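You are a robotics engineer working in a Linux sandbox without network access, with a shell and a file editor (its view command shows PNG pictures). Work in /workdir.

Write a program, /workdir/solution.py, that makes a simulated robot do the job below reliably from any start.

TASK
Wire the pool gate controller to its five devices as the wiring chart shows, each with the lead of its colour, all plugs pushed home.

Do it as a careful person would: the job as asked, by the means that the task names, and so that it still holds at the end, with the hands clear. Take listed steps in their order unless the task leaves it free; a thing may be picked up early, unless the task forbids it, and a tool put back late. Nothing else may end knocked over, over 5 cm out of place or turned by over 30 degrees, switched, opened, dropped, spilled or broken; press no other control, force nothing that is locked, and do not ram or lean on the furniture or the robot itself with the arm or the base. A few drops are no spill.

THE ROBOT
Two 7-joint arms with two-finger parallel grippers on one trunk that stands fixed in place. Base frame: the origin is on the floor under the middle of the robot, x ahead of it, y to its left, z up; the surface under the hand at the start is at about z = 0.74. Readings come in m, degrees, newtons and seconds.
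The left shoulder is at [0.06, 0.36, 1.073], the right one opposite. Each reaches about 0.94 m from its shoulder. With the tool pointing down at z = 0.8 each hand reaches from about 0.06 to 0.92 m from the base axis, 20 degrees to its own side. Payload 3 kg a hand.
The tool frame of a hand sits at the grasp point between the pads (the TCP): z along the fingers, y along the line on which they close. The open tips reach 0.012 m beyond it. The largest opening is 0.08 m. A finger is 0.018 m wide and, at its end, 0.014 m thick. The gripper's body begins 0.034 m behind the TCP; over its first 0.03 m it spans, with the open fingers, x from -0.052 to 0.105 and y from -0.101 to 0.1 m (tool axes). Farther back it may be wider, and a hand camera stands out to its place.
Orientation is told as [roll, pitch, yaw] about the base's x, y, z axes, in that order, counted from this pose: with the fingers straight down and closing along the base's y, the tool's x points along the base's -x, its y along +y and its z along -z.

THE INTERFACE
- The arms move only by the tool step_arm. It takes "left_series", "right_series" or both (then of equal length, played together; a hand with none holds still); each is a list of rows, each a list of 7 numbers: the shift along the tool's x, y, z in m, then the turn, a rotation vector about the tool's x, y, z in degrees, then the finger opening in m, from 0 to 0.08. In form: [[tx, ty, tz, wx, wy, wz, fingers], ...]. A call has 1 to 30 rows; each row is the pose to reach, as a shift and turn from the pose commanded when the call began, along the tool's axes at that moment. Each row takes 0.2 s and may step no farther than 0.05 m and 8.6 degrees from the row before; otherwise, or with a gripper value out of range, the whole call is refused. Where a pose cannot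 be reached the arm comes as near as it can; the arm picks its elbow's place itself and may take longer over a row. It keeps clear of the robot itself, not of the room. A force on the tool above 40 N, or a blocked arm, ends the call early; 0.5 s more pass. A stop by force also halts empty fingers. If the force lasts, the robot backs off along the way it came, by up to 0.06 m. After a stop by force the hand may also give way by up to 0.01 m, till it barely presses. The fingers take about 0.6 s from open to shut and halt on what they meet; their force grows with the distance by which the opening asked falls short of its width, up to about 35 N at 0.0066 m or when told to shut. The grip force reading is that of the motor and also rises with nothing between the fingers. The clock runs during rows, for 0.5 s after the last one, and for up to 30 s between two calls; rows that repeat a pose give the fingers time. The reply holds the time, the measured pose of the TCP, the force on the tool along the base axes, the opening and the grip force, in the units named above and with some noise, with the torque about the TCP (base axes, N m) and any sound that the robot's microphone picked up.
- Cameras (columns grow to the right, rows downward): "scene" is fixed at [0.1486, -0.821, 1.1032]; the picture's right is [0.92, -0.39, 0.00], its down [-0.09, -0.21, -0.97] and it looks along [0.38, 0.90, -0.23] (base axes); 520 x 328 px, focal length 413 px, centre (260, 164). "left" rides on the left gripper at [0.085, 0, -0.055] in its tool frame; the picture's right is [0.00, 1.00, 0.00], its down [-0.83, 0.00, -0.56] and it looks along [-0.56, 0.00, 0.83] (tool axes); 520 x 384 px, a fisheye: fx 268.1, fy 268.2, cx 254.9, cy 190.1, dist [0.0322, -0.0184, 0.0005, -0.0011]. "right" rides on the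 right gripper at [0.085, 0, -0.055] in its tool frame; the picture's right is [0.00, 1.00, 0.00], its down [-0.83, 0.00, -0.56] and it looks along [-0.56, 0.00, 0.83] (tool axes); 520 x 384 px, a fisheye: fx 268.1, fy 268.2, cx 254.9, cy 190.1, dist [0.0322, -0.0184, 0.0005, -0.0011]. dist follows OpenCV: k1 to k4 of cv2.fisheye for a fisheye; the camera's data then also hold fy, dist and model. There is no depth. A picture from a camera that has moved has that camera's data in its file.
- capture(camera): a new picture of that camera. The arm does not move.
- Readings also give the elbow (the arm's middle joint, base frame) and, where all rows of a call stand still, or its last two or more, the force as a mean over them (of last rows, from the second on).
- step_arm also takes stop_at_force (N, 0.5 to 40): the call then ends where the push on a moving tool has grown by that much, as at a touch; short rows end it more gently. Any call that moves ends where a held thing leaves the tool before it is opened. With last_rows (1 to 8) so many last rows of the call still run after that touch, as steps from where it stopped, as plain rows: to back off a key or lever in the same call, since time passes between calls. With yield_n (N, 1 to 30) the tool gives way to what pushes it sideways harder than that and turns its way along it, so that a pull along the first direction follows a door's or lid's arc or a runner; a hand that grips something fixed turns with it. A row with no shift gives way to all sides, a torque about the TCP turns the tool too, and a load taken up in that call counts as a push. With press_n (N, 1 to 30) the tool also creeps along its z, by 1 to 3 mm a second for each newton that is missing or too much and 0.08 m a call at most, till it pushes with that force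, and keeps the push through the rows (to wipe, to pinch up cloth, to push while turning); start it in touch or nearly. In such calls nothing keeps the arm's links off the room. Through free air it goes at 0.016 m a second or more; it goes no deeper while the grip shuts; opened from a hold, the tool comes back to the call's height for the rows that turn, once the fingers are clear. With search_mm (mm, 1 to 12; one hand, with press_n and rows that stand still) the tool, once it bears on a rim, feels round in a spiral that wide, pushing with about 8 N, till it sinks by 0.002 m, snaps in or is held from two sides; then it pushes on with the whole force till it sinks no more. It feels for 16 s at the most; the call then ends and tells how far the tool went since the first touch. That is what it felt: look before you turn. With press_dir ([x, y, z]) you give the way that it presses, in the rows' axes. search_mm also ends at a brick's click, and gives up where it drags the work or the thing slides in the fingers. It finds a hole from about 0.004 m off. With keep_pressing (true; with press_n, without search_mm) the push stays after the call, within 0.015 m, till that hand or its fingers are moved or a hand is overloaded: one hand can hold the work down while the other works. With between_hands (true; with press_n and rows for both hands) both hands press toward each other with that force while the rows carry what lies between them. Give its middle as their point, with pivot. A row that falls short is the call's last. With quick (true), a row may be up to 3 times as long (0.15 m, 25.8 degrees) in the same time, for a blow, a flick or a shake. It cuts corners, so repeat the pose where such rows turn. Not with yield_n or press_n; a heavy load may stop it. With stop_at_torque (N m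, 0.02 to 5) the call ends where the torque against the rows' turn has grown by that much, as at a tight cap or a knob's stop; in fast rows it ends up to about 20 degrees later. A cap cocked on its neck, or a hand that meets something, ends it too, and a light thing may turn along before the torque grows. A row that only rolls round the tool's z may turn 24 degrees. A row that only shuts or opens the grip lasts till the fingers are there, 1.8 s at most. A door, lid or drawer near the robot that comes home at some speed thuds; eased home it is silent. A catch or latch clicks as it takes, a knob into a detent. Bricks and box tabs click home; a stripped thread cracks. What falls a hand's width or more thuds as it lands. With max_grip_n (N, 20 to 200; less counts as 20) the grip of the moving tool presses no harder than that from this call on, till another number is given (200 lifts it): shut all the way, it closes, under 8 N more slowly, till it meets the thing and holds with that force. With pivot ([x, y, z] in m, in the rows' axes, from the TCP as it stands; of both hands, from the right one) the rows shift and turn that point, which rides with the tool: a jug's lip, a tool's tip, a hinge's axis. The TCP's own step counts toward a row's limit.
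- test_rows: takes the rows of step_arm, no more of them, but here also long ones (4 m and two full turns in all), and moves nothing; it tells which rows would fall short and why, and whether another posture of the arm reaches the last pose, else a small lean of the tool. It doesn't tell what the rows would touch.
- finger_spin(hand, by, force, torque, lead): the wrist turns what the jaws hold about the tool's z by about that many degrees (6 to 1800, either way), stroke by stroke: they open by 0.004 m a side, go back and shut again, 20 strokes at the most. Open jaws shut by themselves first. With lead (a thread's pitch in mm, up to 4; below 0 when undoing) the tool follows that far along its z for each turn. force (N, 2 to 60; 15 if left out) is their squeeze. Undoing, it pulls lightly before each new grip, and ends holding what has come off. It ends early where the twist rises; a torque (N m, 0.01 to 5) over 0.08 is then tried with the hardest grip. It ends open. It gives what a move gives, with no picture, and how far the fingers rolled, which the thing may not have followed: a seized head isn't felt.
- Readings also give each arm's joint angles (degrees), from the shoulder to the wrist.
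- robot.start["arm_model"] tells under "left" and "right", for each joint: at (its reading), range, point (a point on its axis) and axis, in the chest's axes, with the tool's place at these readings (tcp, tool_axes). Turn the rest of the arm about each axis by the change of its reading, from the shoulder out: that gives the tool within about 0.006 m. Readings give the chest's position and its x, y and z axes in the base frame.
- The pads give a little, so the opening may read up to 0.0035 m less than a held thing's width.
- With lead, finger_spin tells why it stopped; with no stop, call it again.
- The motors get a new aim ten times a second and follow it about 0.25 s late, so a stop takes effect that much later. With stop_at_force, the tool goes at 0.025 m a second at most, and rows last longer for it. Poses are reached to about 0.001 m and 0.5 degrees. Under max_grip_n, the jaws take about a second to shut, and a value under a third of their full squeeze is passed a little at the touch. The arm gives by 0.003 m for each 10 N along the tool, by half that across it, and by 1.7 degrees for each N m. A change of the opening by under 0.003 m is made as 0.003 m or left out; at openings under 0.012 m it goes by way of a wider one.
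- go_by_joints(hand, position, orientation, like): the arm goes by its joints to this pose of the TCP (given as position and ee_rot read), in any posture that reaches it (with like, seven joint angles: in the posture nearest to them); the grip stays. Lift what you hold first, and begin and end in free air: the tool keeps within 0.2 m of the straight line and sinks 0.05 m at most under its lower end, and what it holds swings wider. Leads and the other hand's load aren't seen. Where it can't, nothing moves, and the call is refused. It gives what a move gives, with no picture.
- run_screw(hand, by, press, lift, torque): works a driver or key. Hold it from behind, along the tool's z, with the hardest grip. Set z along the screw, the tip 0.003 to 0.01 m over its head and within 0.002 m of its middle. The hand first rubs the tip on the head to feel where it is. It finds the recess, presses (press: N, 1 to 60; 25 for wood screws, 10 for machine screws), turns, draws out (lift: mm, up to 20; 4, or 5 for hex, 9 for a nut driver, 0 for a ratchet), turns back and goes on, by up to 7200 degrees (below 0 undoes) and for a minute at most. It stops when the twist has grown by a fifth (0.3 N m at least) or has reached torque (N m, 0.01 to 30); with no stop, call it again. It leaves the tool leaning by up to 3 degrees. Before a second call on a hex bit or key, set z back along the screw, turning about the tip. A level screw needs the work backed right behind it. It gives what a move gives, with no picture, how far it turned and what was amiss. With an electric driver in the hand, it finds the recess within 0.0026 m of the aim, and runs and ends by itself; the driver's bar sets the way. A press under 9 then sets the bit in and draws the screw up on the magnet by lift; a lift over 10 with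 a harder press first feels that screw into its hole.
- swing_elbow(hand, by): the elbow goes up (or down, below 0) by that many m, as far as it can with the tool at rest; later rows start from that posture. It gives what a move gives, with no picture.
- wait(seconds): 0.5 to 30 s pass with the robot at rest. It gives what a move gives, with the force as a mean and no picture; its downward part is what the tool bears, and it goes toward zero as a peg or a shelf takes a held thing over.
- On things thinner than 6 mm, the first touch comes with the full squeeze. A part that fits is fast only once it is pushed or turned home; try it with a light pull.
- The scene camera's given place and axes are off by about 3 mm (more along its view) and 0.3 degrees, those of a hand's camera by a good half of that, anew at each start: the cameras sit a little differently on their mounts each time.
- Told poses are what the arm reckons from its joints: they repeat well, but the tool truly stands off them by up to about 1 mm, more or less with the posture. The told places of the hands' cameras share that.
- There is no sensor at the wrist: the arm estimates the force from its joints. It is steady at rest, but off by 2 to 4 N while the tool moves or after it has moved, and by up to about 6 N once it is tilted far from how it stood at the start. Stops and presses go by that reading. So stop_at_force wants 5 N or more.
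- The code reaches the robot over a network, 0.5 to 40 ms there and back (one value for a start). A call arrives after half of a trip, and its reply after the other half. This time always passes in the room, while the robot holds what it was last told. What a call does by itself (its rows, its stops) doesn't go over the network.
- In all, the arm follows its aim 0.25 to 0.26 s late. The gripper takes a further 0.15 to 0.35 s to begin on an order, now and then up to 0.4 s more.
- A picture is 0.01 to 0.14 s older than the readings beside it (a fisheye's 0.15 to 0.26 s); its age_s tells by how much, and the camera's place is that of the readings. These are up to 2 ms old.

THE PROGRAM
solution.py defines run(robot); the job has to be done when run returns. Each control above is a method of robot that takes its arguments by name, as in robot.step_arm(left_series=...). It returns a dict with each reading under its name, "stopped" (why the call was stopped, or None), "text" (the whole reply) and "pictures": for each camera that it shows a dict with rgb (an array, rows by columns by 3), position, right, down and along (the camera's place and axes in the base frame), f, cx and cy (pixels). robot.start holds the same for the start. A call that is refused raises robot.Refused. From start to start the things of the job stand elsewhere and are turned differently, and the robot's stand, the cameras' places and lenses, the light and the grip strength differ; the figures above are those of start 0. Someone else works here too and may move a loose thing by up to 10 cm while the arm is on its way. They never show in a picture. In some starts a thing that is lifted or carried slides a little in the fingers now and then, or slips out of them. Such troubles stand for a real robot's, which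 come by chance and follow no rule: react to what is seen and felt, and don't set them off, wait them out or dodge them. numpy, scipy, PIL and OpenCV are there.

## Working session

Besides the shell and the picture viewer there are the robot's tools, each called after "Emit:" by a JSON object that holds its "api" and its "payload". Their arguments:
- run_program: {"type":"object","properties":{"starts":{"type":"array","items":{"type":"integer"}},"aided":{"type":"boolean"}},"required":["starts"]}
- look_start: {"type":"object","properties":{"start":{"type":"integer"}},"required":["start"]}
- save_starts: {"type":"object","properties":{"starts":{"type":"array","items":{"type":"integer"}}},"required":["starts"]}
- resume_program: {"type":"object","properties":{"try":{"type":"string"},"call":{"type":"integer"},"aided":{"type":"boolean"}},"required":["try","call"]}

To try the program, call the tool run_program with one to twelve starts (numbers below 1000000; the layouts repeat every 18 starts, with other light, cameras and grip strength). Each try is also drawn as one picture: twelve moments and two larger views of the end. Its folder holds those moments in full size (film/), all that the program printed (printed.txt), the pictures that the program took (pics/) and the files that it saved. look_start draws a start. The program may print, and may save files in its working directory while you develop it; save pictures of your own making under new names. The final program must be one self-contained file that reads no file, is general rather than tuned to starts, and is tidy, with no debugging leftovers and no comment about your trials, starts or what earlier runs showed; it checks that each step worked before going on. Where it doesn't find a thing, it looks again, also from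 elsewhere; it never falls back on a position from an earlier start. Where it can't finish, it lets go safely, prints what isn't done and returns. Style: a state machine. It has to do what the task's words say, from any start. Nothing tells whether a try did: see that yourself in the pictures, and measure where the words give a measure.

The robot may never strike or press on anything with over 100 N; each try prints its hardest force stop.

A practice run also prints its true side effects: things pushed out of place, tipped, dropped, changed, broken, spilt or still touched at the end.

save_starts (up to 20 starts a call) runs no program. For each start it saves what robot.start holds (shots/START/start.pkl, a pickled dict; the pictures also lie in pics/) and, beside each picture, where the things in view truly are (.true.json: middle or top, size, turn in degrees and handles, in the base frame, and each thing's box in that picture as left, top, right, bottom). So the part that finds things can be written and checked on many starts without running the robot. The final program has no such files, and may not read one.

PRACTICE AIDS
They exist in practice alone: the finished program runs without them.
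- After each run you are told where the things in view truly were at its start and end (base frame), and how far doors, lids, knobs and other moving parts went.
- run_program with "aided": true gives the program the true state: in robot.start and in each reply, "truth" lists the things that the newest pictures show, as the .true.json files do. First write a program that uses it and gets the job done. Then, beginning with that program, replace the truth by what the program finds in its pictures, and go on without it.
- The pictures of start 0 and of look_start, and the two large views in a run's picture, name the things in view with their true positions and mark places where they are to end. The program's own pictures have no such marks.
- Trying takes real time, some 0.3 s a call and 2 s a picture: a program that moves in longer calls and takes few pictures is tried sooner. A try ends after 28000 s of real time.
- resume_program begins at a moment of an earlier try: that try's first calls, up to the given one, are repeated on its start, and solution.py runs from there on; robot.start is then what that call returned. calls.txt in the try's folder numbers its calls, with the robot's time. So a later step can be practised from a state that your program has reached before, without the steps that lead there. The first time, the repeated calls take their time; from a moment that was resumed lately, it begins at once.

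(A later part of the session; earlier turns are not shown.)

```bash
cd /workdir && sed -n 1,420p src/f_job.py
```

```text
# ----------------------------------------------------------------- the job

AHEAD = np.array([1.0, 0.0, 0.0])
PARK = 0.35
FREE_HEIGHT = 0.19
GAPS = {"left": 0.152, "right": -0.152}
RAKE_LEAN = 42.0
# Turns of the plug, and heights, at which one hand offers it to the other.
MEETINGS = ((70, 0.19), (60, 0.225))
MOST_ACTIONS = 80

# Device ends go before their controller ends, and inner leads before those that will lie over them.
ORDER = ("exit button", "gate strike", "STRIKE", "network box", "NETWORK",
         "EXIT", "card reader", "READER", "power supply", "POWER")

# Upward tilts of the plug, and forces in newtons, with which it is pressed home.
EASINGS = ((0.0, 22), (0.0, 25), (-2.0, 24), (2.5, 24), (-3.0, 27))
ENTERED = 0.0033
# The hand's lean makes up for a plug that has swivelled in the jaws, as far as the housings leave room.
LEAN_RANGE = (29.0, 50.0)


def require(done, what):
    if not done:
        raise Trouble(what)


def tip_length(colour):
    return TIPS[CHART[colour][2]][2]


def apart(*colours):
    """Whether two leads belong to stretches of the panel that do not overlap."""
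    one, other = sorted(sorted(SOCKETS[name][0] for name in CHART[colour][:2]) for colour in colours)
    return one[1] < other[0]


def seated_plug(name, out=0.0):
    """The plug as it stands in a socket, or `out` short of home."""
    return Plug(SOCKETS[name][1], socket_place(name) - (BODY_HALF[0] + out) * AHEAD, np.eye(3))


def working_place(plug, rise=0.009):
    return plug.points([-GRIP_BACK, 0.0, rise])


def plug_in_jaws(colour):
    """A plug in the tool's axes, as a working hold has it."""
    return Plug(colour, -working_place(Plug(colour, np.zeros(3), np.eye(3))) @ WORK_FACING, WORK_FACING.T)


class Job:
    """The state machine.  Each state does one step, checks it and returns the next state."""

    def __init__(self, robot):
        self.robot = robot
        self.arms = {hand: Arm(robot, hand) for hand in HANDS}
        self.arm = self.arms["left"]
        # For each socket with a plug in it, whether the plug is home; and the gap seen when it had snapped in.
        self.seated, self.home_gaps = {}, {}
        self.tries, self.failed, self.phantoms = collections.Counter(), [], []
        self.servers, self.pictures, self.scene = {}, [], None
        self.hold, self.purpose, self.socket, self.held = None, None, None, None
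        self.actions = self.blanks = self.close_looks = self.pushes = self.turns = 0

    def run(self):
        after_trouble = {self.locate: self.report, self.recover: self.finish, self.finish: self.report}
        state = self.locate
        while state:
            try:
                state = state()
            except (Trouble, ValueError, self.robot.Refused) as trouble:
                print(f"{state.__name__}: {trouble}")
                state = after_trouble.get(state, self.recover)

    def other(self):
        return self.arms["right" if self.arm.hand == "left" else "left"]

    def undone(self):
        return [name for name in SOCKETS if not self.seated.get(name)]

    def is_home(self, name, gap):
        """Whether a gap is that of a plug which is home, within what the camera can tell."""
        return gap < self.home_gaps.get(name, 0.0002) + 0.00065 + 0.0002 * min(self.tries["reseat", name], 3)

    # -- looking

    def locate(self):
        """Find the panel, then measure it and the cameras' mounts from close by."""
        for x, y, lean in ((0.42, 0.26, 8), (0.38, 0.18, 14), (0.42, 0.34, 2)):
            for arm in self.arms.values():
                arm.glide((np.array([x, y * arm.side, 1.07]), camera_behind(lean, 0)))
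            panel, score = find_panel([arm.look() for arm in self.arms.values()])
            if score > 0.4:
                break
        require(score > 0.4, "the pictures do not show the panel")
        for arm in self.arms.values():
            arm.settle(arm.mount, panel)
            arm.swing(*outlook(PARK * arm.side))
        views = []
        for further in (0.0, 0.03):
            for arm in self.arms.values():
                for eye, facing in (([-0.19, 0.05, 0.22], camera_behind(0, 0)),
                                    ([-0.14, 0.17, 0.25], camera_ahead(34, 70 * arm.side)),
                                    ([-0.19, 0.30, 0.22], camera_behind(0, 0))):
                    arm.swing(*camera_at((np.array(eye) + [0.0, further, 0.0]) * [1, arm.side, 1], facing))
                    views.append(arm.look())
                arm.swing(*outlook(PARK * arm.side))
            panel, mounts, sightings = calibrate(views, panel, 0.0003)
            if sightings >= 14:
                break
        require(sightings >= 8, "the pictures do not show the sockets")
        for arm in self.arms.values():
            arm.settle(mounts[arm.hand], panel)
        for name in SOCKETS:
            self.servers[name] = [arm for arm in self.arms.values() if all(
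                arm.reaches(working_place(seated_plug(name, out)), WORK_FACING) for out in (-0.01, 0.06))]
        return self.survey

    def survey(self):
        """Look over the table; where a plug is not seen or cannot be taken, look again from elsewhere."""
        if self.actions > MOST_ACTIONS or self.blanks > 3:
            return self.finish
        if any("pop" in arm.heard for arm in self.arms.values()) or not self.undone():
            return self.inspect
        self.pictures = self.look_from(self.other(), [PARK]) + self.look_from(self.arm, [0.0, PARK])
        self.scene = Scene(self.pictures, self.seated, self.phantoms)
        if self.scene.doubtful or self.blanks:
            for arm in self.arms.values():
                self.pictures += self.look_from(arm, [y - 0.03 * self.blanks for y in (0.12, 0.26, 0.48)], 0.22)
            self.scene = Scene(self.pictures, self.seated, self.phantoms)
        self.close_looks = 0
        return self.choose

    def look_from(self, arm, places, height=0.27):
        pictures = []
        self.rise(arm)
        for y in places:
            arm.swing(*outlook(y * arm.side, height))
            pictures.append(Picture(arm.look()))
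        if places[-1] != PARK:
            arm.swing(*outlook(PARK * arm.side))
        return pictures

    def gap_at(self, name):
        """Look down on a socket: how far its plug is from home, or None if it has none."""
        self.arm = able_arm(self.servers[name], working_place(seated_plug(name)), WORK_FACING) or self.servers[name][0]
        readings = []
        for aside in (0.0, 0.025, -0.025):
            self.approach(working_place(seated_plug(name, 0.055)) + [0.0, aside, 0.04], WORK_FACING, 0.05)
            picture = Picture(self.arm.look())
            plug, support = fit_plug([picture], seated_plug(name, 0.002), np.array([5, 1, 0.1, 0.1, 0.3, 2]),
                                     (0.008, 0.003, 0.001))
            if colour_share(picture, plug) > 0.4:
                readings.append((support, -plug.points(BODY_HALF * AHEAD)[0]))
                if support > 0.5:
                    break
        return max(readings)[1] if readings else None

    def inspect(self):
        """See that every plug which was pushed home still is; if one is missing, look at the other sockets too."""
        for name in sorted(SOCKETS if self.blanks else self.seated, key=lambda name: -SOCKETS[name][0]):
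            gap = self.gap_at(name)
            if gap is None:
                self.seated.pop(name, None)
            else:
                self.seated[name] = self.seated.get(name) and self.is_home(name, gap)
        for arm in self.arms.values():
            arm.heard.clear()
        return self.survey if self.undone() else self.finish

    # -- choosing

    def choose(self):
        """First bring out the plugs that lie too near the panel, then plug in the easiest."""
        self.actions += 1
        scene, options = self.scene, []
        stuck = [plug for plug in scene.plugs if plug.seen and not is_free(
            plug, scene.relief, self.servers[plug.socket] if self.tries["move", plug.socket] < 3 else None)]
        for plug in scene.plugs:
            wait = 0.0 if plug in stuck else self.order_cost(plug) + 6.0 * bool(stuck) + 6.0 * (not plug.seen)
            hold = plug.seen and self.best_hold(scene, plug, "plug in", self.servers[plug.socket])
            if hold:
                options.append((wait + hold.cost + 3.0 * self.bars(plug), "plug in", hold))
            if not hold or hold.cost > 1.0 or not is_free(plug, Relief(SOCKETS), self.servers[plug.socket]):
                hold = self.best_hold(scene, plug, "move", self.arms.values())
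                if hold:
                    options.append((wait + hold.cost + 1.2 * (not stuck) + 2 * (plug.place[0] + 0.25), "move", hold))
        options = [(cost + 0.6 * self.tries[purpose, hold.plug.socket], purpose, hold)
                   for cost, purpose, hold in options]
        for hand, y in GAPS.items():
            if any(plug.place[1] * y > 0 for plug in stuck) and all(
                    abs(SOCKETS[name][0] - y) > 0.115 for name in self.seated):
                in_mouth = any(np.linalg.norm(plug.place - [-0.01, y, 0.0]) < 0.04 for plug in scene.plugs)
                options.append((2.4 + 0.8 * self.tries["rake", hand] + 1.5 * in_mouth, "rake", hand))
        options += [(2.0 * self.tries["reseat", name], "reseat", name) for name in self.undone() if name in self.seated]
        self.blanks = 0 if options else self.blanks + 1
        if not options:
            self.phantoms.clear()
            return self.inspect if self.blanks == 2 else self.survey
        _, self.purpose, choice = min(options, key=lambda option: option[0])
        if self.purpose == "rake":
            self.arm = self.arms[choice]
            return self.rake
        self.socket = choice if self.purpose == "reseat" else choice.plug.socket
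        self.tries[self.purpose, self.socket] += 1
        self.pushes = self.turns = 0
        if self.purpose == "reseat":
            return self.reseat
        self.hold, self.arm = choice, choice.arm
        return self.take

    def order_cost(self, plug):
        """Cost of taking a plug before its turn."""
        before = [SOCKETS[name][1] for name in ORDER[:ORDER.index(plug.socket)] if name not in self.seated]
        return (0.1 * len(before) + 2.5 * (plug.colour in before)
                + 2.5 * any(apart(plug.colour, colour) for colour in before))

    def bars(self, plug):
        """Whether a plug, once in its socket, would keep the hand from another."""
        after = Relief([*self.seated, plug.socket])
        return any(is_free(other, self.scene.relief) and not is_free(other, after) for other in self.scene.plugs
                   if other is not plug and other.seen)

    def best_hold(self, scene, plug, purpose, arms, near=None):
        def failed_before(hold):
            return sum((np.linalg.norm(hold.place - other.place) < 0.015) * (hold.plug.colour == other.plug.colour)
                       * (0.5 + 0.7 * (abs(wrap(hold.yaw - other.yaw)) < 12 and hold.gap == other.gap))
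                       for other in self.failed)

        holds = working_holds(plug) if purpose == "plug in" else moving_holds(plug)
        if near:
            holds = [hold for hold in holds
                     if np.linalg.norm(hold.place - near.place) < 0.04 and abs(wrap(hold.yaw - near.yaw)) < 45]
        return scene.best_hold(holds, arms, failed_before)

    # -- moving about

    def rise(self, arm):
        """Bring a hand up over the housings and away from the board."""
        if arm.place[2] < FREE_HEIGHT - 0.06:
            top = np.r_[min(arm.place[0], -0.09), arm.place[1], FREE_HEIGHT]
            arm.glide((np.r_[arm.place[:2], max(arm.place[2], 0.09)], arm.facing), (top, arm.facing),
                      stride=0.025, opening=0.06)

    def make_room(self, *poses):
        """Park the other hand clear of the poses that this one is to take."""
        other = self.other()
        furthest = max(other.side * (place - back * facing[:, 2])[1] for place, facing in poses for back in (0.0, 0.25))
        place, facing = outlook(other.side * max(PARK, furthest + 0.28))
        if other.side * (place - other.place)[1] > 0.01 or other.place[2] < place[2] - 0.02:
            self.rise(other)
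            other.swing(place, facing)

    def approach(self, place, facing, opening, joints=None, **options):
        """Come to a pose, from above unless the hand already faces that way at that height."""
        arm = self.arm
        self.make_room((place, facing))
        if np.linalg.norm(turn_between(arm.facing, facing)) > 5 or abs(arm.place[2] - place[2]) > 0.01:
            self.rise(arm)
            joints = arm.posture(place, facing) if joints is None else joints
            for x, z in ((min(place[0], -0.09), FREE_HEIGHT), (-0.12, FREE_HEIGHT), (min(place[0], -0.12), 0.14)):
                over = np.array([x, place[1], z]), facing
                if arm.follow([over], joints) is not None:
                    break
            require(arm.swing(*over, arm.follow([over], joints)), "no way over the place")
        require(arm.glide((place, facing), opening=opening, **options), "no way down to the place")

    def tow(self, *poses):
        """Move with a lead in the jaws.  After each snag it may be pulled a little harder."""
        done = self.arm.tow(poses, min(7 + 4 * self.tries["snag", self.socket], 19))
        self.tries["snag", self.socket] += not done
        return done

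    # -- freeing plugs

    def rake(self):
        """Reach behind the leads in a gap between the housings and draw them out."""
        arm, facing = self.arm, camera_ahead(RAKE_LEAN, 0)
        depth = min(0.085 + 0.035 * self.tries["rake", arm.hand], 0.19)
        self.tries["rake", arm.hand] += 1
        inside = np.array([-0.001, GAPS[arm.hand], tcp_height(RAKE_LEAN, 0.001)])
        mouth = inside + 0.003 * UP
        self.approach(mouth - 0.1 * facing[:, 2], facing, 0.0)
        require(arm.glide((mouth - 0.025 * facing[:, 2], facing), hold=2), "no way into the gap")
        arm.glide((mouth, facing), (inside, facing), stride=0.005, stop_at_force=8)
        arm.glide((np.r_[-0.02, inside[1], arm.place[2]], facing), (inside - depth * AHEAD, facing), stride=0.015)
        arm.shift([0.004, 0.0, 0.03])
        return self.survey

    def take(self):
        """Look at the plug from close above and settle on a hold."""
        arm, planned, plug = self.arm, self.hold, self.hold.plug
        self.failed.append(planned)
        self.make_room((planned.place, planned.facing), (socket_place(self.socket), WORK_FACING))
        self.approach(planned.place + HOVER * UP, planned.facing, 0.06,
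                      arm.posture(planned.place, planned.facing, planned.onward()), stop_at_force=14)
        close = Picture(arm.look())
        self.pictures.append(close)
        self.close_looks += 1
        self.scene = Scene(self.pictures, self.seated, self.phantoms)
        if planned.reach < SHORT_REACH:
            fitted, support = fit_plug([close], plug, np.array([4, 4, 0.3, 0.5, 0.5, 8]), (0.008, 0.003, 0.001))
            if support + colour_share(close, fitted) > 0.8:
                plug = fitted
            else:
                self.phantoms.append(plug)
                require(not planned.on_body, "the plug is not where it seemed to be")
        self.failed.pop()
        self.scene.adopt(plug, self.socket)
        self.hold = self.best_hold(self.scene, plug, self.purpose, [arm], planned)
        if not self.hold:
            self.failed.append(planned)
        elif self.hold.cost < planned.cost + 1.2 or self.close_looks > 1:
            return self.grasp
        return self.survey if self.close_looks > 1 else self.choose

    def grasp(self):
        """Close the jaws on the plug or on its cable."""
        arm, hold = self.arm, self.hold
        self.failed.append(hold)
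        require(arm.glide((hold.place + HOVER * UP, hold.facing), (hold.place + 0.02 * UP, hold.facing),
                          opening=hold.opening, hold=2), "no way down to the plug")
        arm.glide(*[(hold.place + over * UP, hold.facing) for over in (0.003, 0.001, 0.0)],
                  stride=0.005, stop_at_force=9)
        require(arm.place[2] < hold.place[2] + 0.004, "a finger came down on something")
        width = arm.grip(0.0)
        require(width > (0.008 if hold.on_body else 0.001), "the jaws closed on nothing")
        require(width < (0.017 if hold.on_body else 0.0055), "the jaws closed on more than the lead")
        self.failed.pop()
        if self.purpose == "plug in" and abs(width - 0.0142) < 0.0015:
            return self.carry
        require(self.tow((arm.place + LAY_RISE * UP, arm.facing)), "the lead did not come up")
        return self.lay if hold.reach < SHORT_REACH else self.draw

    def draw(self):
        """Pull a cable, held far from its plug, so that the plug comes away from the panel."""
        arm, (end, _) = self.arm, self.scene.draw_end(self.hold)
        self.make_room((end, arm.facing))
        self.tow((np.r_[min(arm.place[0], -0.1), arm.place[1:]], arm.facing), (end, arm.facing))
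        return self.put_down

    def lay(self):
        """Bring the held plug to a free spot on the table: the more often it has been moved, the nearer its socket."""
        urge = 1.0 + 3.0 * max(self.tries["move", self.socket] - 1, 0)
        route = self.scene.lay_route(self.hold, self.servers[self.socket], urge)
        require(route, "no free spot for the plug")
        self.make_room(*route)
        require(self.tow(*route[:-1]), "the lead did not come along")
        return self.put_down

    def put_down(self):
        arm = self.arm
        arm.glide((np.r_[arm.place[:2], self.hold.place[2] + 0.002], arm.facing), stride=0.005, stop_at_force=8)
        arm.grip(0.026 if self.hold.on_body else 0.016)
        arm.shift(0.05 * UP, stride=0.02)
        return self.survey

    # -- plugging in

    def carry(self):
        """Lift the plug and turn it to the panel."""
        arm, hold = self.arm, self.hold
        lying = Plug(hold.plug.colour, np.r_[(hold.place + GRIP_BACK * heading(hold.yaw))[:2], BODY_HALF[2]],
                     turn("z", hold.yaw))
        self.note_held(lying)
        out_from_under = hold.place - 0.045 * heading(hold.yaw) + 0.002 * UP, hold.facing
        if hold.plug.covered[STATIONS > 0].max() > 0.3 and self.scene.relief.admits(*out_from_under, 0.015):
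            self.tow(out_from_under)
        x, y, _ = arm.place
        require(self.tow((np.array([x, y, CARRY_HEIGHT]), hold.facing),
                         (np.array([min(x, CARRY_X), y, CARRY_HEIGHT]), hold.facing),
                         carrying(np.clip(SOCKETS[self.socket][0], y - 0.08, y + 0.08))), "the plug did not come along")
        return self.stretch

    def stretch(self):
        """Draw the lead's loose end out from among the other leads and up to its port."""
        arm, colour = self.arm, self.held.colour
        port, y = CHART[colour][0], SOCKETS[self.socket][0]
        side = np.sign(y - PORTS[port])
        beyond = any((PORTS[port] - plug.place[1]) * side > 0.03 for plug in self.scene.plugs if plug.socket == port)
        if beyond and any(apart(colour, SOCKETS[name][1]) for name in self.seated):
            ends = [np.array([x, PORTS[port] + side * far, 0.21])
                    for far in (0.54, 0.5, 0.46, 0.42, 0.37) for x in (-0.22, -0.17, CARRY_X)]
            end = next((end for end in ends if arm.reaches(end, WORK_FACING)), arm.place)
            arm.tow([carrying(y), (end, WORK_FACING)], 7)
        require(self.tow(carrying(y)), "the plug did not come along")
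        return self.aim

    def tool_pose(self, out):
        """Pose of the hand that has the held plug's body `out` from the face, in line with its socket."""
        facing = self.held.axes.T
        return seated_plug(self.socket, out).place - facing @ self.held.place, facing

    def in_hand(self):
        """The held plug, where the hand now has it."""
        return Plug(self.held.colour, self.arm.place + self.arm.facing @ self.held.place,
                    self.arm.facing @ self.held.axes)

    def note_held(self, plug):
        arm = self.arm
        self.held = Plug(plug.colour, (plug.place - arm.place) @ arm.facing, arm.facing.T @ plug.axes)

    def aim(self):
        """See how the plug sits in the jaws."""
        arm, colour = self.arm, self.held.colour
        require(self.tow(self.tool_pose(tip_length(colour) + 0.02)), "no way to the socket")
        picture = Picture(arm.look())
        require(arm.read("grip_width") > 0.008, "the plug has slipped out")
        guess = self.in_hand()
        plug = sight_held(picture, guess)
        if plug is None or cover_along(picture, plug)[STATIONS > 0.004].mean() > 0.1:
            return self.withdraw
        if CHART[colour][2] == "flat" and not tip_is_level(picture, plug):
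            self.note_held(plug.pitched(guess.pitch - plug.pitch))
            return self.turn_over
        # A view from above tells height and pitch poorly, so before the first push small changes of them are ignored.
        if not self.pushes:
```

```bash
cd /workdir && sed -n 420,580p src/f_job.py
```

```text
        if not self.pushes:
            plug = plug.pitched(-np.clip(plug.pitch - guess.pitch, -4, 1.5))
            plug.place[2] -= np.clip(plug.place[2] - guess.place[2], -0.003, 0.0007)
        self.note_held(plug)
        lean = np.degrees(np.arccos(-self.held.axes[2, 2]))
        excess = lean - np.clip(lean, *LEAN_RANGE)
        self.held = self.held.pitched(excess, BODY_HALF[0] + tip_length(colour))
        return self.push if abs(excess) < 12 else self.withdraw

    def tip_is_in(self, depth):
        """Whether the hand stands as if the held tip were that deep in its socket."""
        beyond, *aside = self.arm.place - self.tool_pose(tip_length(self.held.colour) - depth)[0]
        return beyond > 0 and np.hypot(*aside) < 0.0065

    def push(self):
        """Bring the tip into the socket under a light push; feel for the hole if it meets the rim."""
        arm, length = self.arm, tip_length(self.held.colour)
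        self.pushes += 1
        arm.heard.discard("snap")
        arm.glide(self.tool_pose(length + 0.012), self.tool_pose(length + 0.002), stride=0.005, stop_at_force=10)
        arm.press(AHEAD, 12, hold=9)
        if not self.tip_is_in(ENTERED):
            arm.press(AHEAD, 12, search_mm=6)
        return self.ease if self.tip_is_in(0.001) or "snap" in arm.heard else self.back_off

    def ease(self):
        """Press the plug until it snaps home, rocking it a little and giving way to side forces."""
        arm, give = self.arm, np.zeros(3)
        tip = self.held.points([BODY_HALF[0] + 0.005, 0.0, 0.0])
        for tilt, force in EASINGS:
            facing = turn("y", -tilt) @ self.held.axes.T
            arm.press(AHEAD, force, (arm.place + (arm.facing - facing) @ tip + give, facing))
            if "snap" in arm.heard:
                arm.press(AHEAD, 24)
                return self.release
            give = np.clip((arm.force() - 2 * UP) * [0.0, 0.00012, 0.00012], -0.0015, 0.0015)
        # A plug that had only crept out goes home without a snap; at every other try it is drawn out altogether.
        stays = self.tip_is_in(ENTERED) if self.pushes else self.tries["reseat", self.socket] % 2
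        return self.release if stays else self.back_off

    def back_off(self):
        """Draw the tip away from the face, to aim again or to take the plug afresh."""
        arm = self.arm
        arm.shift(-0.025 * AHEAD, stride=0.005)
        arm.heard.discard("snap")
        if arm.read("grip_width") < 0.008:
            return self.release
        return self.aim if self.pushes < 2 else self.withdraw

    def release(self):
        """Let go, and see that the plug stays home."""
        arm, name = self.arm, self.socket
        arm.grip(0.026)
        arm.glide((arm.place + [-0.012, 0.0, 0.03], arm.facing),
                  (working_place(seated_plug(name, 0.055)) + 0.04 * UP, WORK_FACING), stride=0.02)
        gap = self.gap_at(name)
        if gap is not None:
            if "snap" in arm.heard and gap < 0.0018:
                self.home_gaps[name] = gap
            self.seated[name] = ("snap" in arm.heard or self.purpose == "reseat") and self.is_home(name, gap)
        return self.survey

    def reseat(self):
        """Take a plug that stands in its socket, to press it again."""
        name = self.socket
        gap = self.gap_at(name)
        if gap is None:
            del self.seated[name]
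            return self.survey
        arm, plug = self.arm, seated_plug(name, gap)
        arm.glide((working_place(plug) + [-0.012, 0.0, 0.03], WORK_FACING), opening=0.035, hold=2)
        arm.glide((working_place(plug), WORK_FACING), stride=0.005, stop_at_force=9)
        require(arm.place[2] < working_place(plug)[2] + 0.005, "a finger came down on something")
        require(arm.grip(0.0) > 0.008, "the jaws closed on nothing")
        del self.seated[name]
        self.note_held(plug)
        plug.socket, plug.cable = name, []
        self.hold = working_holds(plug)[0]
        self.hold.arm = arm
        arm.heard.discard("snap")
        return self.ease

    def withdraw(self):
        """Back away from the socket, to lay the plug down and take it afresh."""
        arm = self.arm
        self.tow((np.r_[-0.08, arm.place[1:]], arm.facing), (np.array([CARRY_X, arm.place[1], 0.06]), WORK_FACING))
        return self.lay

    def meeting(self):
        """Poses in which this hand can offer the held tip and the other take it, with the other's joint angles."""
        arm, helper = self.arm, self.other()
        tip = self.held.points([BODY_HALF[0] + tip_length(self.held.colour) + 0.001, 0.0, 0.0])
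        places = sorted(np.arange(-0.24, 0.25, 0.06), key=lambda y: abs(y - arm.place[1] / 3))
        for y, (yaw, z) in itertools.product(places, [(-yaw * arm.side, z) for yaw, z in MEETINGS]):
            offer = np.array([-0.19, y, z]), camera_ahead(WORK_LEAN, yaw)
            take = offer[0] + offer[1] @ tip, camera_ahead(89, yaw + 180)
            ready = take[0] + 0.07 * heading(yaw), take[1]
            if (self.scene.slack_to(self.held, offer[0] - 0.04 * heading(yaw), 0.04) > 0
                    and self.scene.relief.admits(*ready, 0.06) and arm.reaches(*offer, [carrying(y)])):
                joints = helper.posture(*ready, [take, (take[0], take[1] @ turn("z", 90 * helper.side))])
                if joints is not None:
                    return offer, ready, take, joints
        return None

    def turn_over(self):
        """A flat tip stands on edge: the other hand takes it and gives it a quarter turn between the open jaws."""
        arm, helper, meeting = self.arm, self.other(), self.meeting()
        self.turns += 1
        if meeting is None or self.turns > 2:
            return self.withdraw
        offer, ready, take, joints = meeting
        self.make_room(offer)
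        way = [carrying(arm.place[1]), carrying(offer[0][1])]
        require(self.tow(*way, offer), "the plug did not come along")
        require(helper.swing(*ready, joints) and helper.glide(opening=0.034, hold=2)
                and helper.glide(take, stride=0.015), "no way to the plug's tip")
        if 0.005 < helper.grip(0.0) < 0.011:
            arm.grip(0.036)
            helper.glide((take[0], take[1] @ turn("z", 90 * helper.side)))
            arm.grip(0.0)
            self.held = plug_in_jaws(self.held.colour)
        helper.grip(0.034)
        helper.glide((ready[0], helper.facing), stride=0.02)
        helper.swing(*outlook(PARK * helper.side))
        self.make_room(*way)
        require(arm.read("grip_width") > 0.008 and self.tow(*way[::-1]), "the plug did not come along")
        return self.aim

    # -- ending

    def recover(self):
        """Set down whatever is held, let go and start again from a survey."""
        arm, helper = self.arm, self.other()
        self.actions += 1
        if helper.opening == 0:
            helper.grip(0.034)
        if arm.opening == 0 and arm.read("grip_width") > 0.001 and arm.place[2] > 0.03:
            arm.tow([(np.r_[min(arm.place[0], -0.125), arm.place[1:]], arm.facing)], 10)
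            arm.glide((np.r_[arm.place[:2], 0.024], arm.facing), stride=0.005, stop_at_force=8)
        arm.grip(max(arm.opening, min(0.08, arm.read("grip_width") + 0.012)))
        arm.shift(0.04 * UP, stride=0.02)
        return self.survey

    def finish(self):
        """Take the hands clear."""
        for arm in self.arms.values():
            self.rise(arm)
            arm.swing(*outlook(PARK * arm.side))
        return self.report

    def report(self):
        """Say how far the job got."""
        undone = [f"{SOCKETS[name][1]} lead at {name}" for name in self.undone()]
        print("Not plugged in: " + ", ".join(undone) if undone else "All ten plugs are home.")


def run(robot):
    Job(robot).run()
```

```bash
cd /workdir && cat src/a_base.py
```

```text
"""Wire the pool gate controller to its five devices.

The states of the job:

    locate -> survey -> choose -> take -> grasp -> carry -> stretch -> aim -> push -> ease -> release -> survey
    survey -> inspect -> finish -> report

Plugs that lie too near the panel or under other leads are first brought out
(rake, draw, lay, put_down).  A flat tip on edge goes through turn_over, a
plug that does not go home through back_off, withdraw or reseat, and a step
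that fails its check through recover.

Lengths are in metres, angles in degrees.  The panel frame has its origin on
the table under the controller's middle socket, x into the panel, y to the
left and z up.
"""
import collections
import functools
import itertools

import cv2
import numpy as np
from scipy import ndimage
from scipy.optimize import least_squares
from scipy.spatial.transform import Rotation

HANDS = ("left", "right")
SIDE = {"left": 1.0, "right": -1.0}
UP = np.array([0.0, 0.0, 1.0])
TOOL_DOWN = np.diag([-1.0, 1.0, -1.0])
TABLE_Z = 0.74


# ---------------------------------------------------------------- geometry

def turn(axis, angle):
    return Rotation.from_euler(axis, angle, degrees=True).as_matrix()


def turn_by(vector):
    return Rotation.from_rotvec(vector, degrees=True).as_matrix()


def turn_between(start, end):
    """Rotation vector, in the outer frame, that takes one orientation to another."""
    return Rotation.from_matrix(end @ start.T).as_rotvec(degrees=True)


def heading(yaw):
    return np.array([np.cos(np.radians(yaw)), np.sin(np.radians(yaw)), 0.0])


def bearing(way):
    return np.degrees(np.arctan2(way[1], way[0]))


def wrap(angle):
    return (angle + 180.0) % 360.0 - 180.0


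def camera_behind(lean, yaw):
    """Fingers lean towards `yaw`; the camera trails and looks ahead."""
    return turn("z", yaw) @ turn("y", -lean) @ TOOL_DOWN


@functools.lru_cache(maxsize=None)
def camera_ahead(lean, yaw):
    """Fingers lean towards `yaw`; the camera leads and looks down."""
    return camera_behind(lean, yaw) @ turn("z", 180)


class Frame:
    """An upright frame, given by its place and turn in the base frame."""

    def __init__(self, x=0.0, y=0.0, z=0.0, yaw=0.0):
        self.origin, self.yaw, self.axes = np.array([x, y, z], float), yaw, turn("z", yaw)

    def to_base(self, points):
        return np.asarray(points, float) @ self.axes.T + self.origin

    def from_base(self, points):
        return (np.asarray(points, float) - self.origin) @ self.axes


def grid_of(x, y, z):
    """Points of a plane, in rows and columns; one of the three coordinates is a single number."""
    return np.stack(np.meshgrid(x, y, z, indexing="ij"), -1).squeeze()


def ray_box(origin, rays, low, high):
    """Distance at which each ray enters an axis-aligned box, inf if it misses."""
    inverse = 1.0 / np.where(np.abs(rays) < 1e-9, 1e-9, rays)
    a, b = (np.asarray(low) - origin) * inverse, (np.asarray(high) - origin) * inverse
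    enter, leave = np.minimum(a, b).max(-1), np.maximum(a, b).min(-1)
    return np.where((enter <= leave) & (leave > 0), enter, np.inf)


def box_distance(points, low, high):
    """Signed distance of points from an axis-aligned box."""
    excess = np.maximum(np.asarray(low) - points, points - np.asarray(high))
    return np.linalg.norm(np.maximum(excess, 0), axis=-1) + np.minimum(excess.max(-1), 0)


# ----------------------------------------------------------------- cameras

LENS_AT = np.array([0.085, 0.0, -0.055])
LENS_TILT = 34.2
LENS_AXES = np.array([[0.0, 1.0, 0.0],
                      [-np.cos(np.radians(LENS_TILT)), 0.0, -np.sin(np.radians(LENS_TILT))],
                      [-np.sin(np.radians(LENS_TILT)), 0.0, np.cos(np.radians(LENS_TILT))]])


class View:
    """One picture of a hand's fisheye camera.

    `mount` is the camera's error on its mount: a shift and a rotation vector
    in the camera's own axes.  Places are given in `frame`.
    """

    _pixel_rays = {}
    _free_pixels = {}

    def __init__(self, picture, hand, opening, mount, frame):
        self.rgb = np.asarray(picture["rgb"])
        self.hand, self.opening = hand, opening
        self.told_place = np.array(picture["position"], float)
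        u, _, vt = np.linalg.svd(np.array([picture[k] for k in ("right", "down", "along")], float))
        self.told_axes = u @ vt
        self.focal = np.array([picture["f"], picture.get("fy", picture["f"])])
        self.centre = np.array([picture["cx"], picture["cy"]])
        self.dist = np.array(picture["dist"], float)
        self.settle(mount, frame)

    def settle(self, mount, frame):
        self.place = frame.from_base(self.told_place + mount[:3] @ self.told_axes)
        self.axes = turn_by(mount[3:]).T @ self.told_axes @ frame.axes

    def _stretch(self, angle):
        k, a = self.dist, angle * angle
        return 1 + a * (k[0] + a * (k[1] + a * (k[2] + a * k[3])))

    def project(self, points):
        q = (np.asarray(points, float) - self.place) @ self.axes.T
        radius = np.maximum(np.hypot(q[..., 0], q[..., 1]), 1e-9)
        angle = np.minimum(np.arctan2(radius, q[..., 2]), 1.5)
        return q[..., :2] * (angle * self._stretch(angle) / radius)[..., None] * self.focal + self.centre

    def _lens_rays(self, pixels):
        m = (np.asarray(pixels, float) - self.centre) / self.focal
        seen = np.maximum(np.linalg.norm(m, axis=-1), 1e-9)
        angle = seen
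        for _ in range(5):
            angle = seen / self._stretch(angle)
        return np.concatenate([m * (np.sin(angle) / seen)[..., None], np.cos(angle)[..., None]], -1)

    def _all_lens_rays(self):
        if self.hand not in View._pixel_rays:
            rows, columns = self.rgb.shape[:2]
            grid = np.dstack(np.meshgrid(np.arange(columns), np.arange(rows)))
            View._pixel_rays[self.hand] = self._lens_rays(grid).astype(np.float32)
        return View._pixel_rays[self.hand]

    def rays(self, pixels=None):
        return (self._all_lens_rays() if pixels is None else self._lens_rays(pixels)) @ self.axes

    def on_level(self, pixels, z):
        rays = self.rays(pixels)
        return self.place + rays * ((z - self.place[2]) / np.minimum(rays[..., 2], -1e-3))[..., None]

    def free(self):
        """Pixels that show the room, not the hand or the rim of the lens."""
        key = self.hand, round(self.opening * 500)
        if key not in View._free_pixels:
            lens = self._all_lens_rays()
            rays, half = lens @ LENS_AXES, self.opening / 2
            hidden = lens[..., 2] < np.cos(np.radians(59))
            for low, high in (([-0.02, -0.11, -0.12], [0.02, 0.11, -0.032]),
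                              ([-0.011, half - 0.003, -0.012], [0.011, half + 0.017, 0.014]),
                              ([-0.013, half + 0.001, -0.04], [0.013, half + 0.029, -0.008])):
                for mirror in ([1, 1, 1], [1, -1, 1]):
                    hidden |= np.isfinite(ray_box(LENS_AT, rays * mirror, low, high))
            View._free_pixels[key] = ~hidden
        return View._free_pixels[key]

    def sample(self, image, points):
        """Values of an image of this view at the places of 3D points (a 2D grid of them)."""
        at = self.project(points).astype(np.float32)
        return cv2.remap(np.asarray(image, np.float32), at[..., 0], at[..., 1], cv2.INTER_LINEAR)

    def grey(self):
        return self.rgb.astype(np.float32).mean(2)


# -------------------------------------------------------------------- arms

# All work is done in one family of postures, with the elbow out to the side.
ELBOW_OUT = np.array([-55.0, 52.0, 62.0, 130.0, -90.0, 55.0, -45.0])
WORK_LOW = np.array([-150.0, 15.0, -20.0, 25.0, -156.0, 12.0, -195.0])
WORK_HIGH = np.array([60.0, 92.0, 150.0, 161.0, 30.0, 160.0, 108.0])


class Chain:
    """Kinematics of one arm."""

    def __init__(self, start, hand, frame):
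        model, chest = start["arm_model"][hand], np.array(start["chest position"])
        self.zero, self.limits = np.array(model["at"]), np.array(model["range"])
        self.points, self.tcp = frame.from_base(chest + model["point"]), frame.from_base(chest + model["tcp"])
        self.tool = (model["tool_axes"] @ frame.axes).T
        axes = model["axis"] @ frame.axes
        self.axes = axes / np.linalg.norm(axes, axis=1, keepdims=True)

    def forward(self, joints):
        """Tool place and orientation, and each joint's point and axis."""
        turns = turn_by(self.axes * (joints - self.zero)[:, None])
        rotation, shift, points, axes = np.eye(3), np.zeros(3), [], []
        for point, axis, own in zip(self.points, self.axes, turns):
            points.append(rotation @ point + shift)
            axes.append(rotation @ axis)
            shift = shift + rotation @ (point - own @ point)
            rotation = rotation @ own
        return rotation @ self.tcp + shift, rotation @ self.tool, np.array(points), np.array(axes)

    def solve(self, place, orientation, joints, low, high, like=None):
        """Joint angles within the limits for a pose, or None.  They are drawn towards `like`."""
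        joints = np.clip(joints, low, high)
        for step in range(60):
            at, facing, points, axes = self.forward(joints)
            miss = np.r_[place - at, 0.3 * np.radians(turn_between(facing, orientation))]
            settling = like is None or step > 20
            if settling and np.linalg.norm(miss) < 3e-4:
                return joints
            jacobian, moving = np.vstack([np.cross(axes, at - points).T, 0.3 * axes.T]), np.ones(7)
            for _ in range(2):
                used = jacobian * moving
                inverse = used.T @ np.linalg.inv(used @ used.T + 1e-4 * np.eye(6))
                change = np.degrees(inverse @ miss)
                if not settling:
                    change += 0.3 * (np.diag(moving) - inverse @ used) @ (like - joints)
                moving *= ~((joints <= low) & (change < 0) | (joints >= high) & (change > 0))
            joints = np.clip(joints + change * min(1.0, 15.0 / max(np.abs(change).max(), 1e-9)), low, high)
        return None
```

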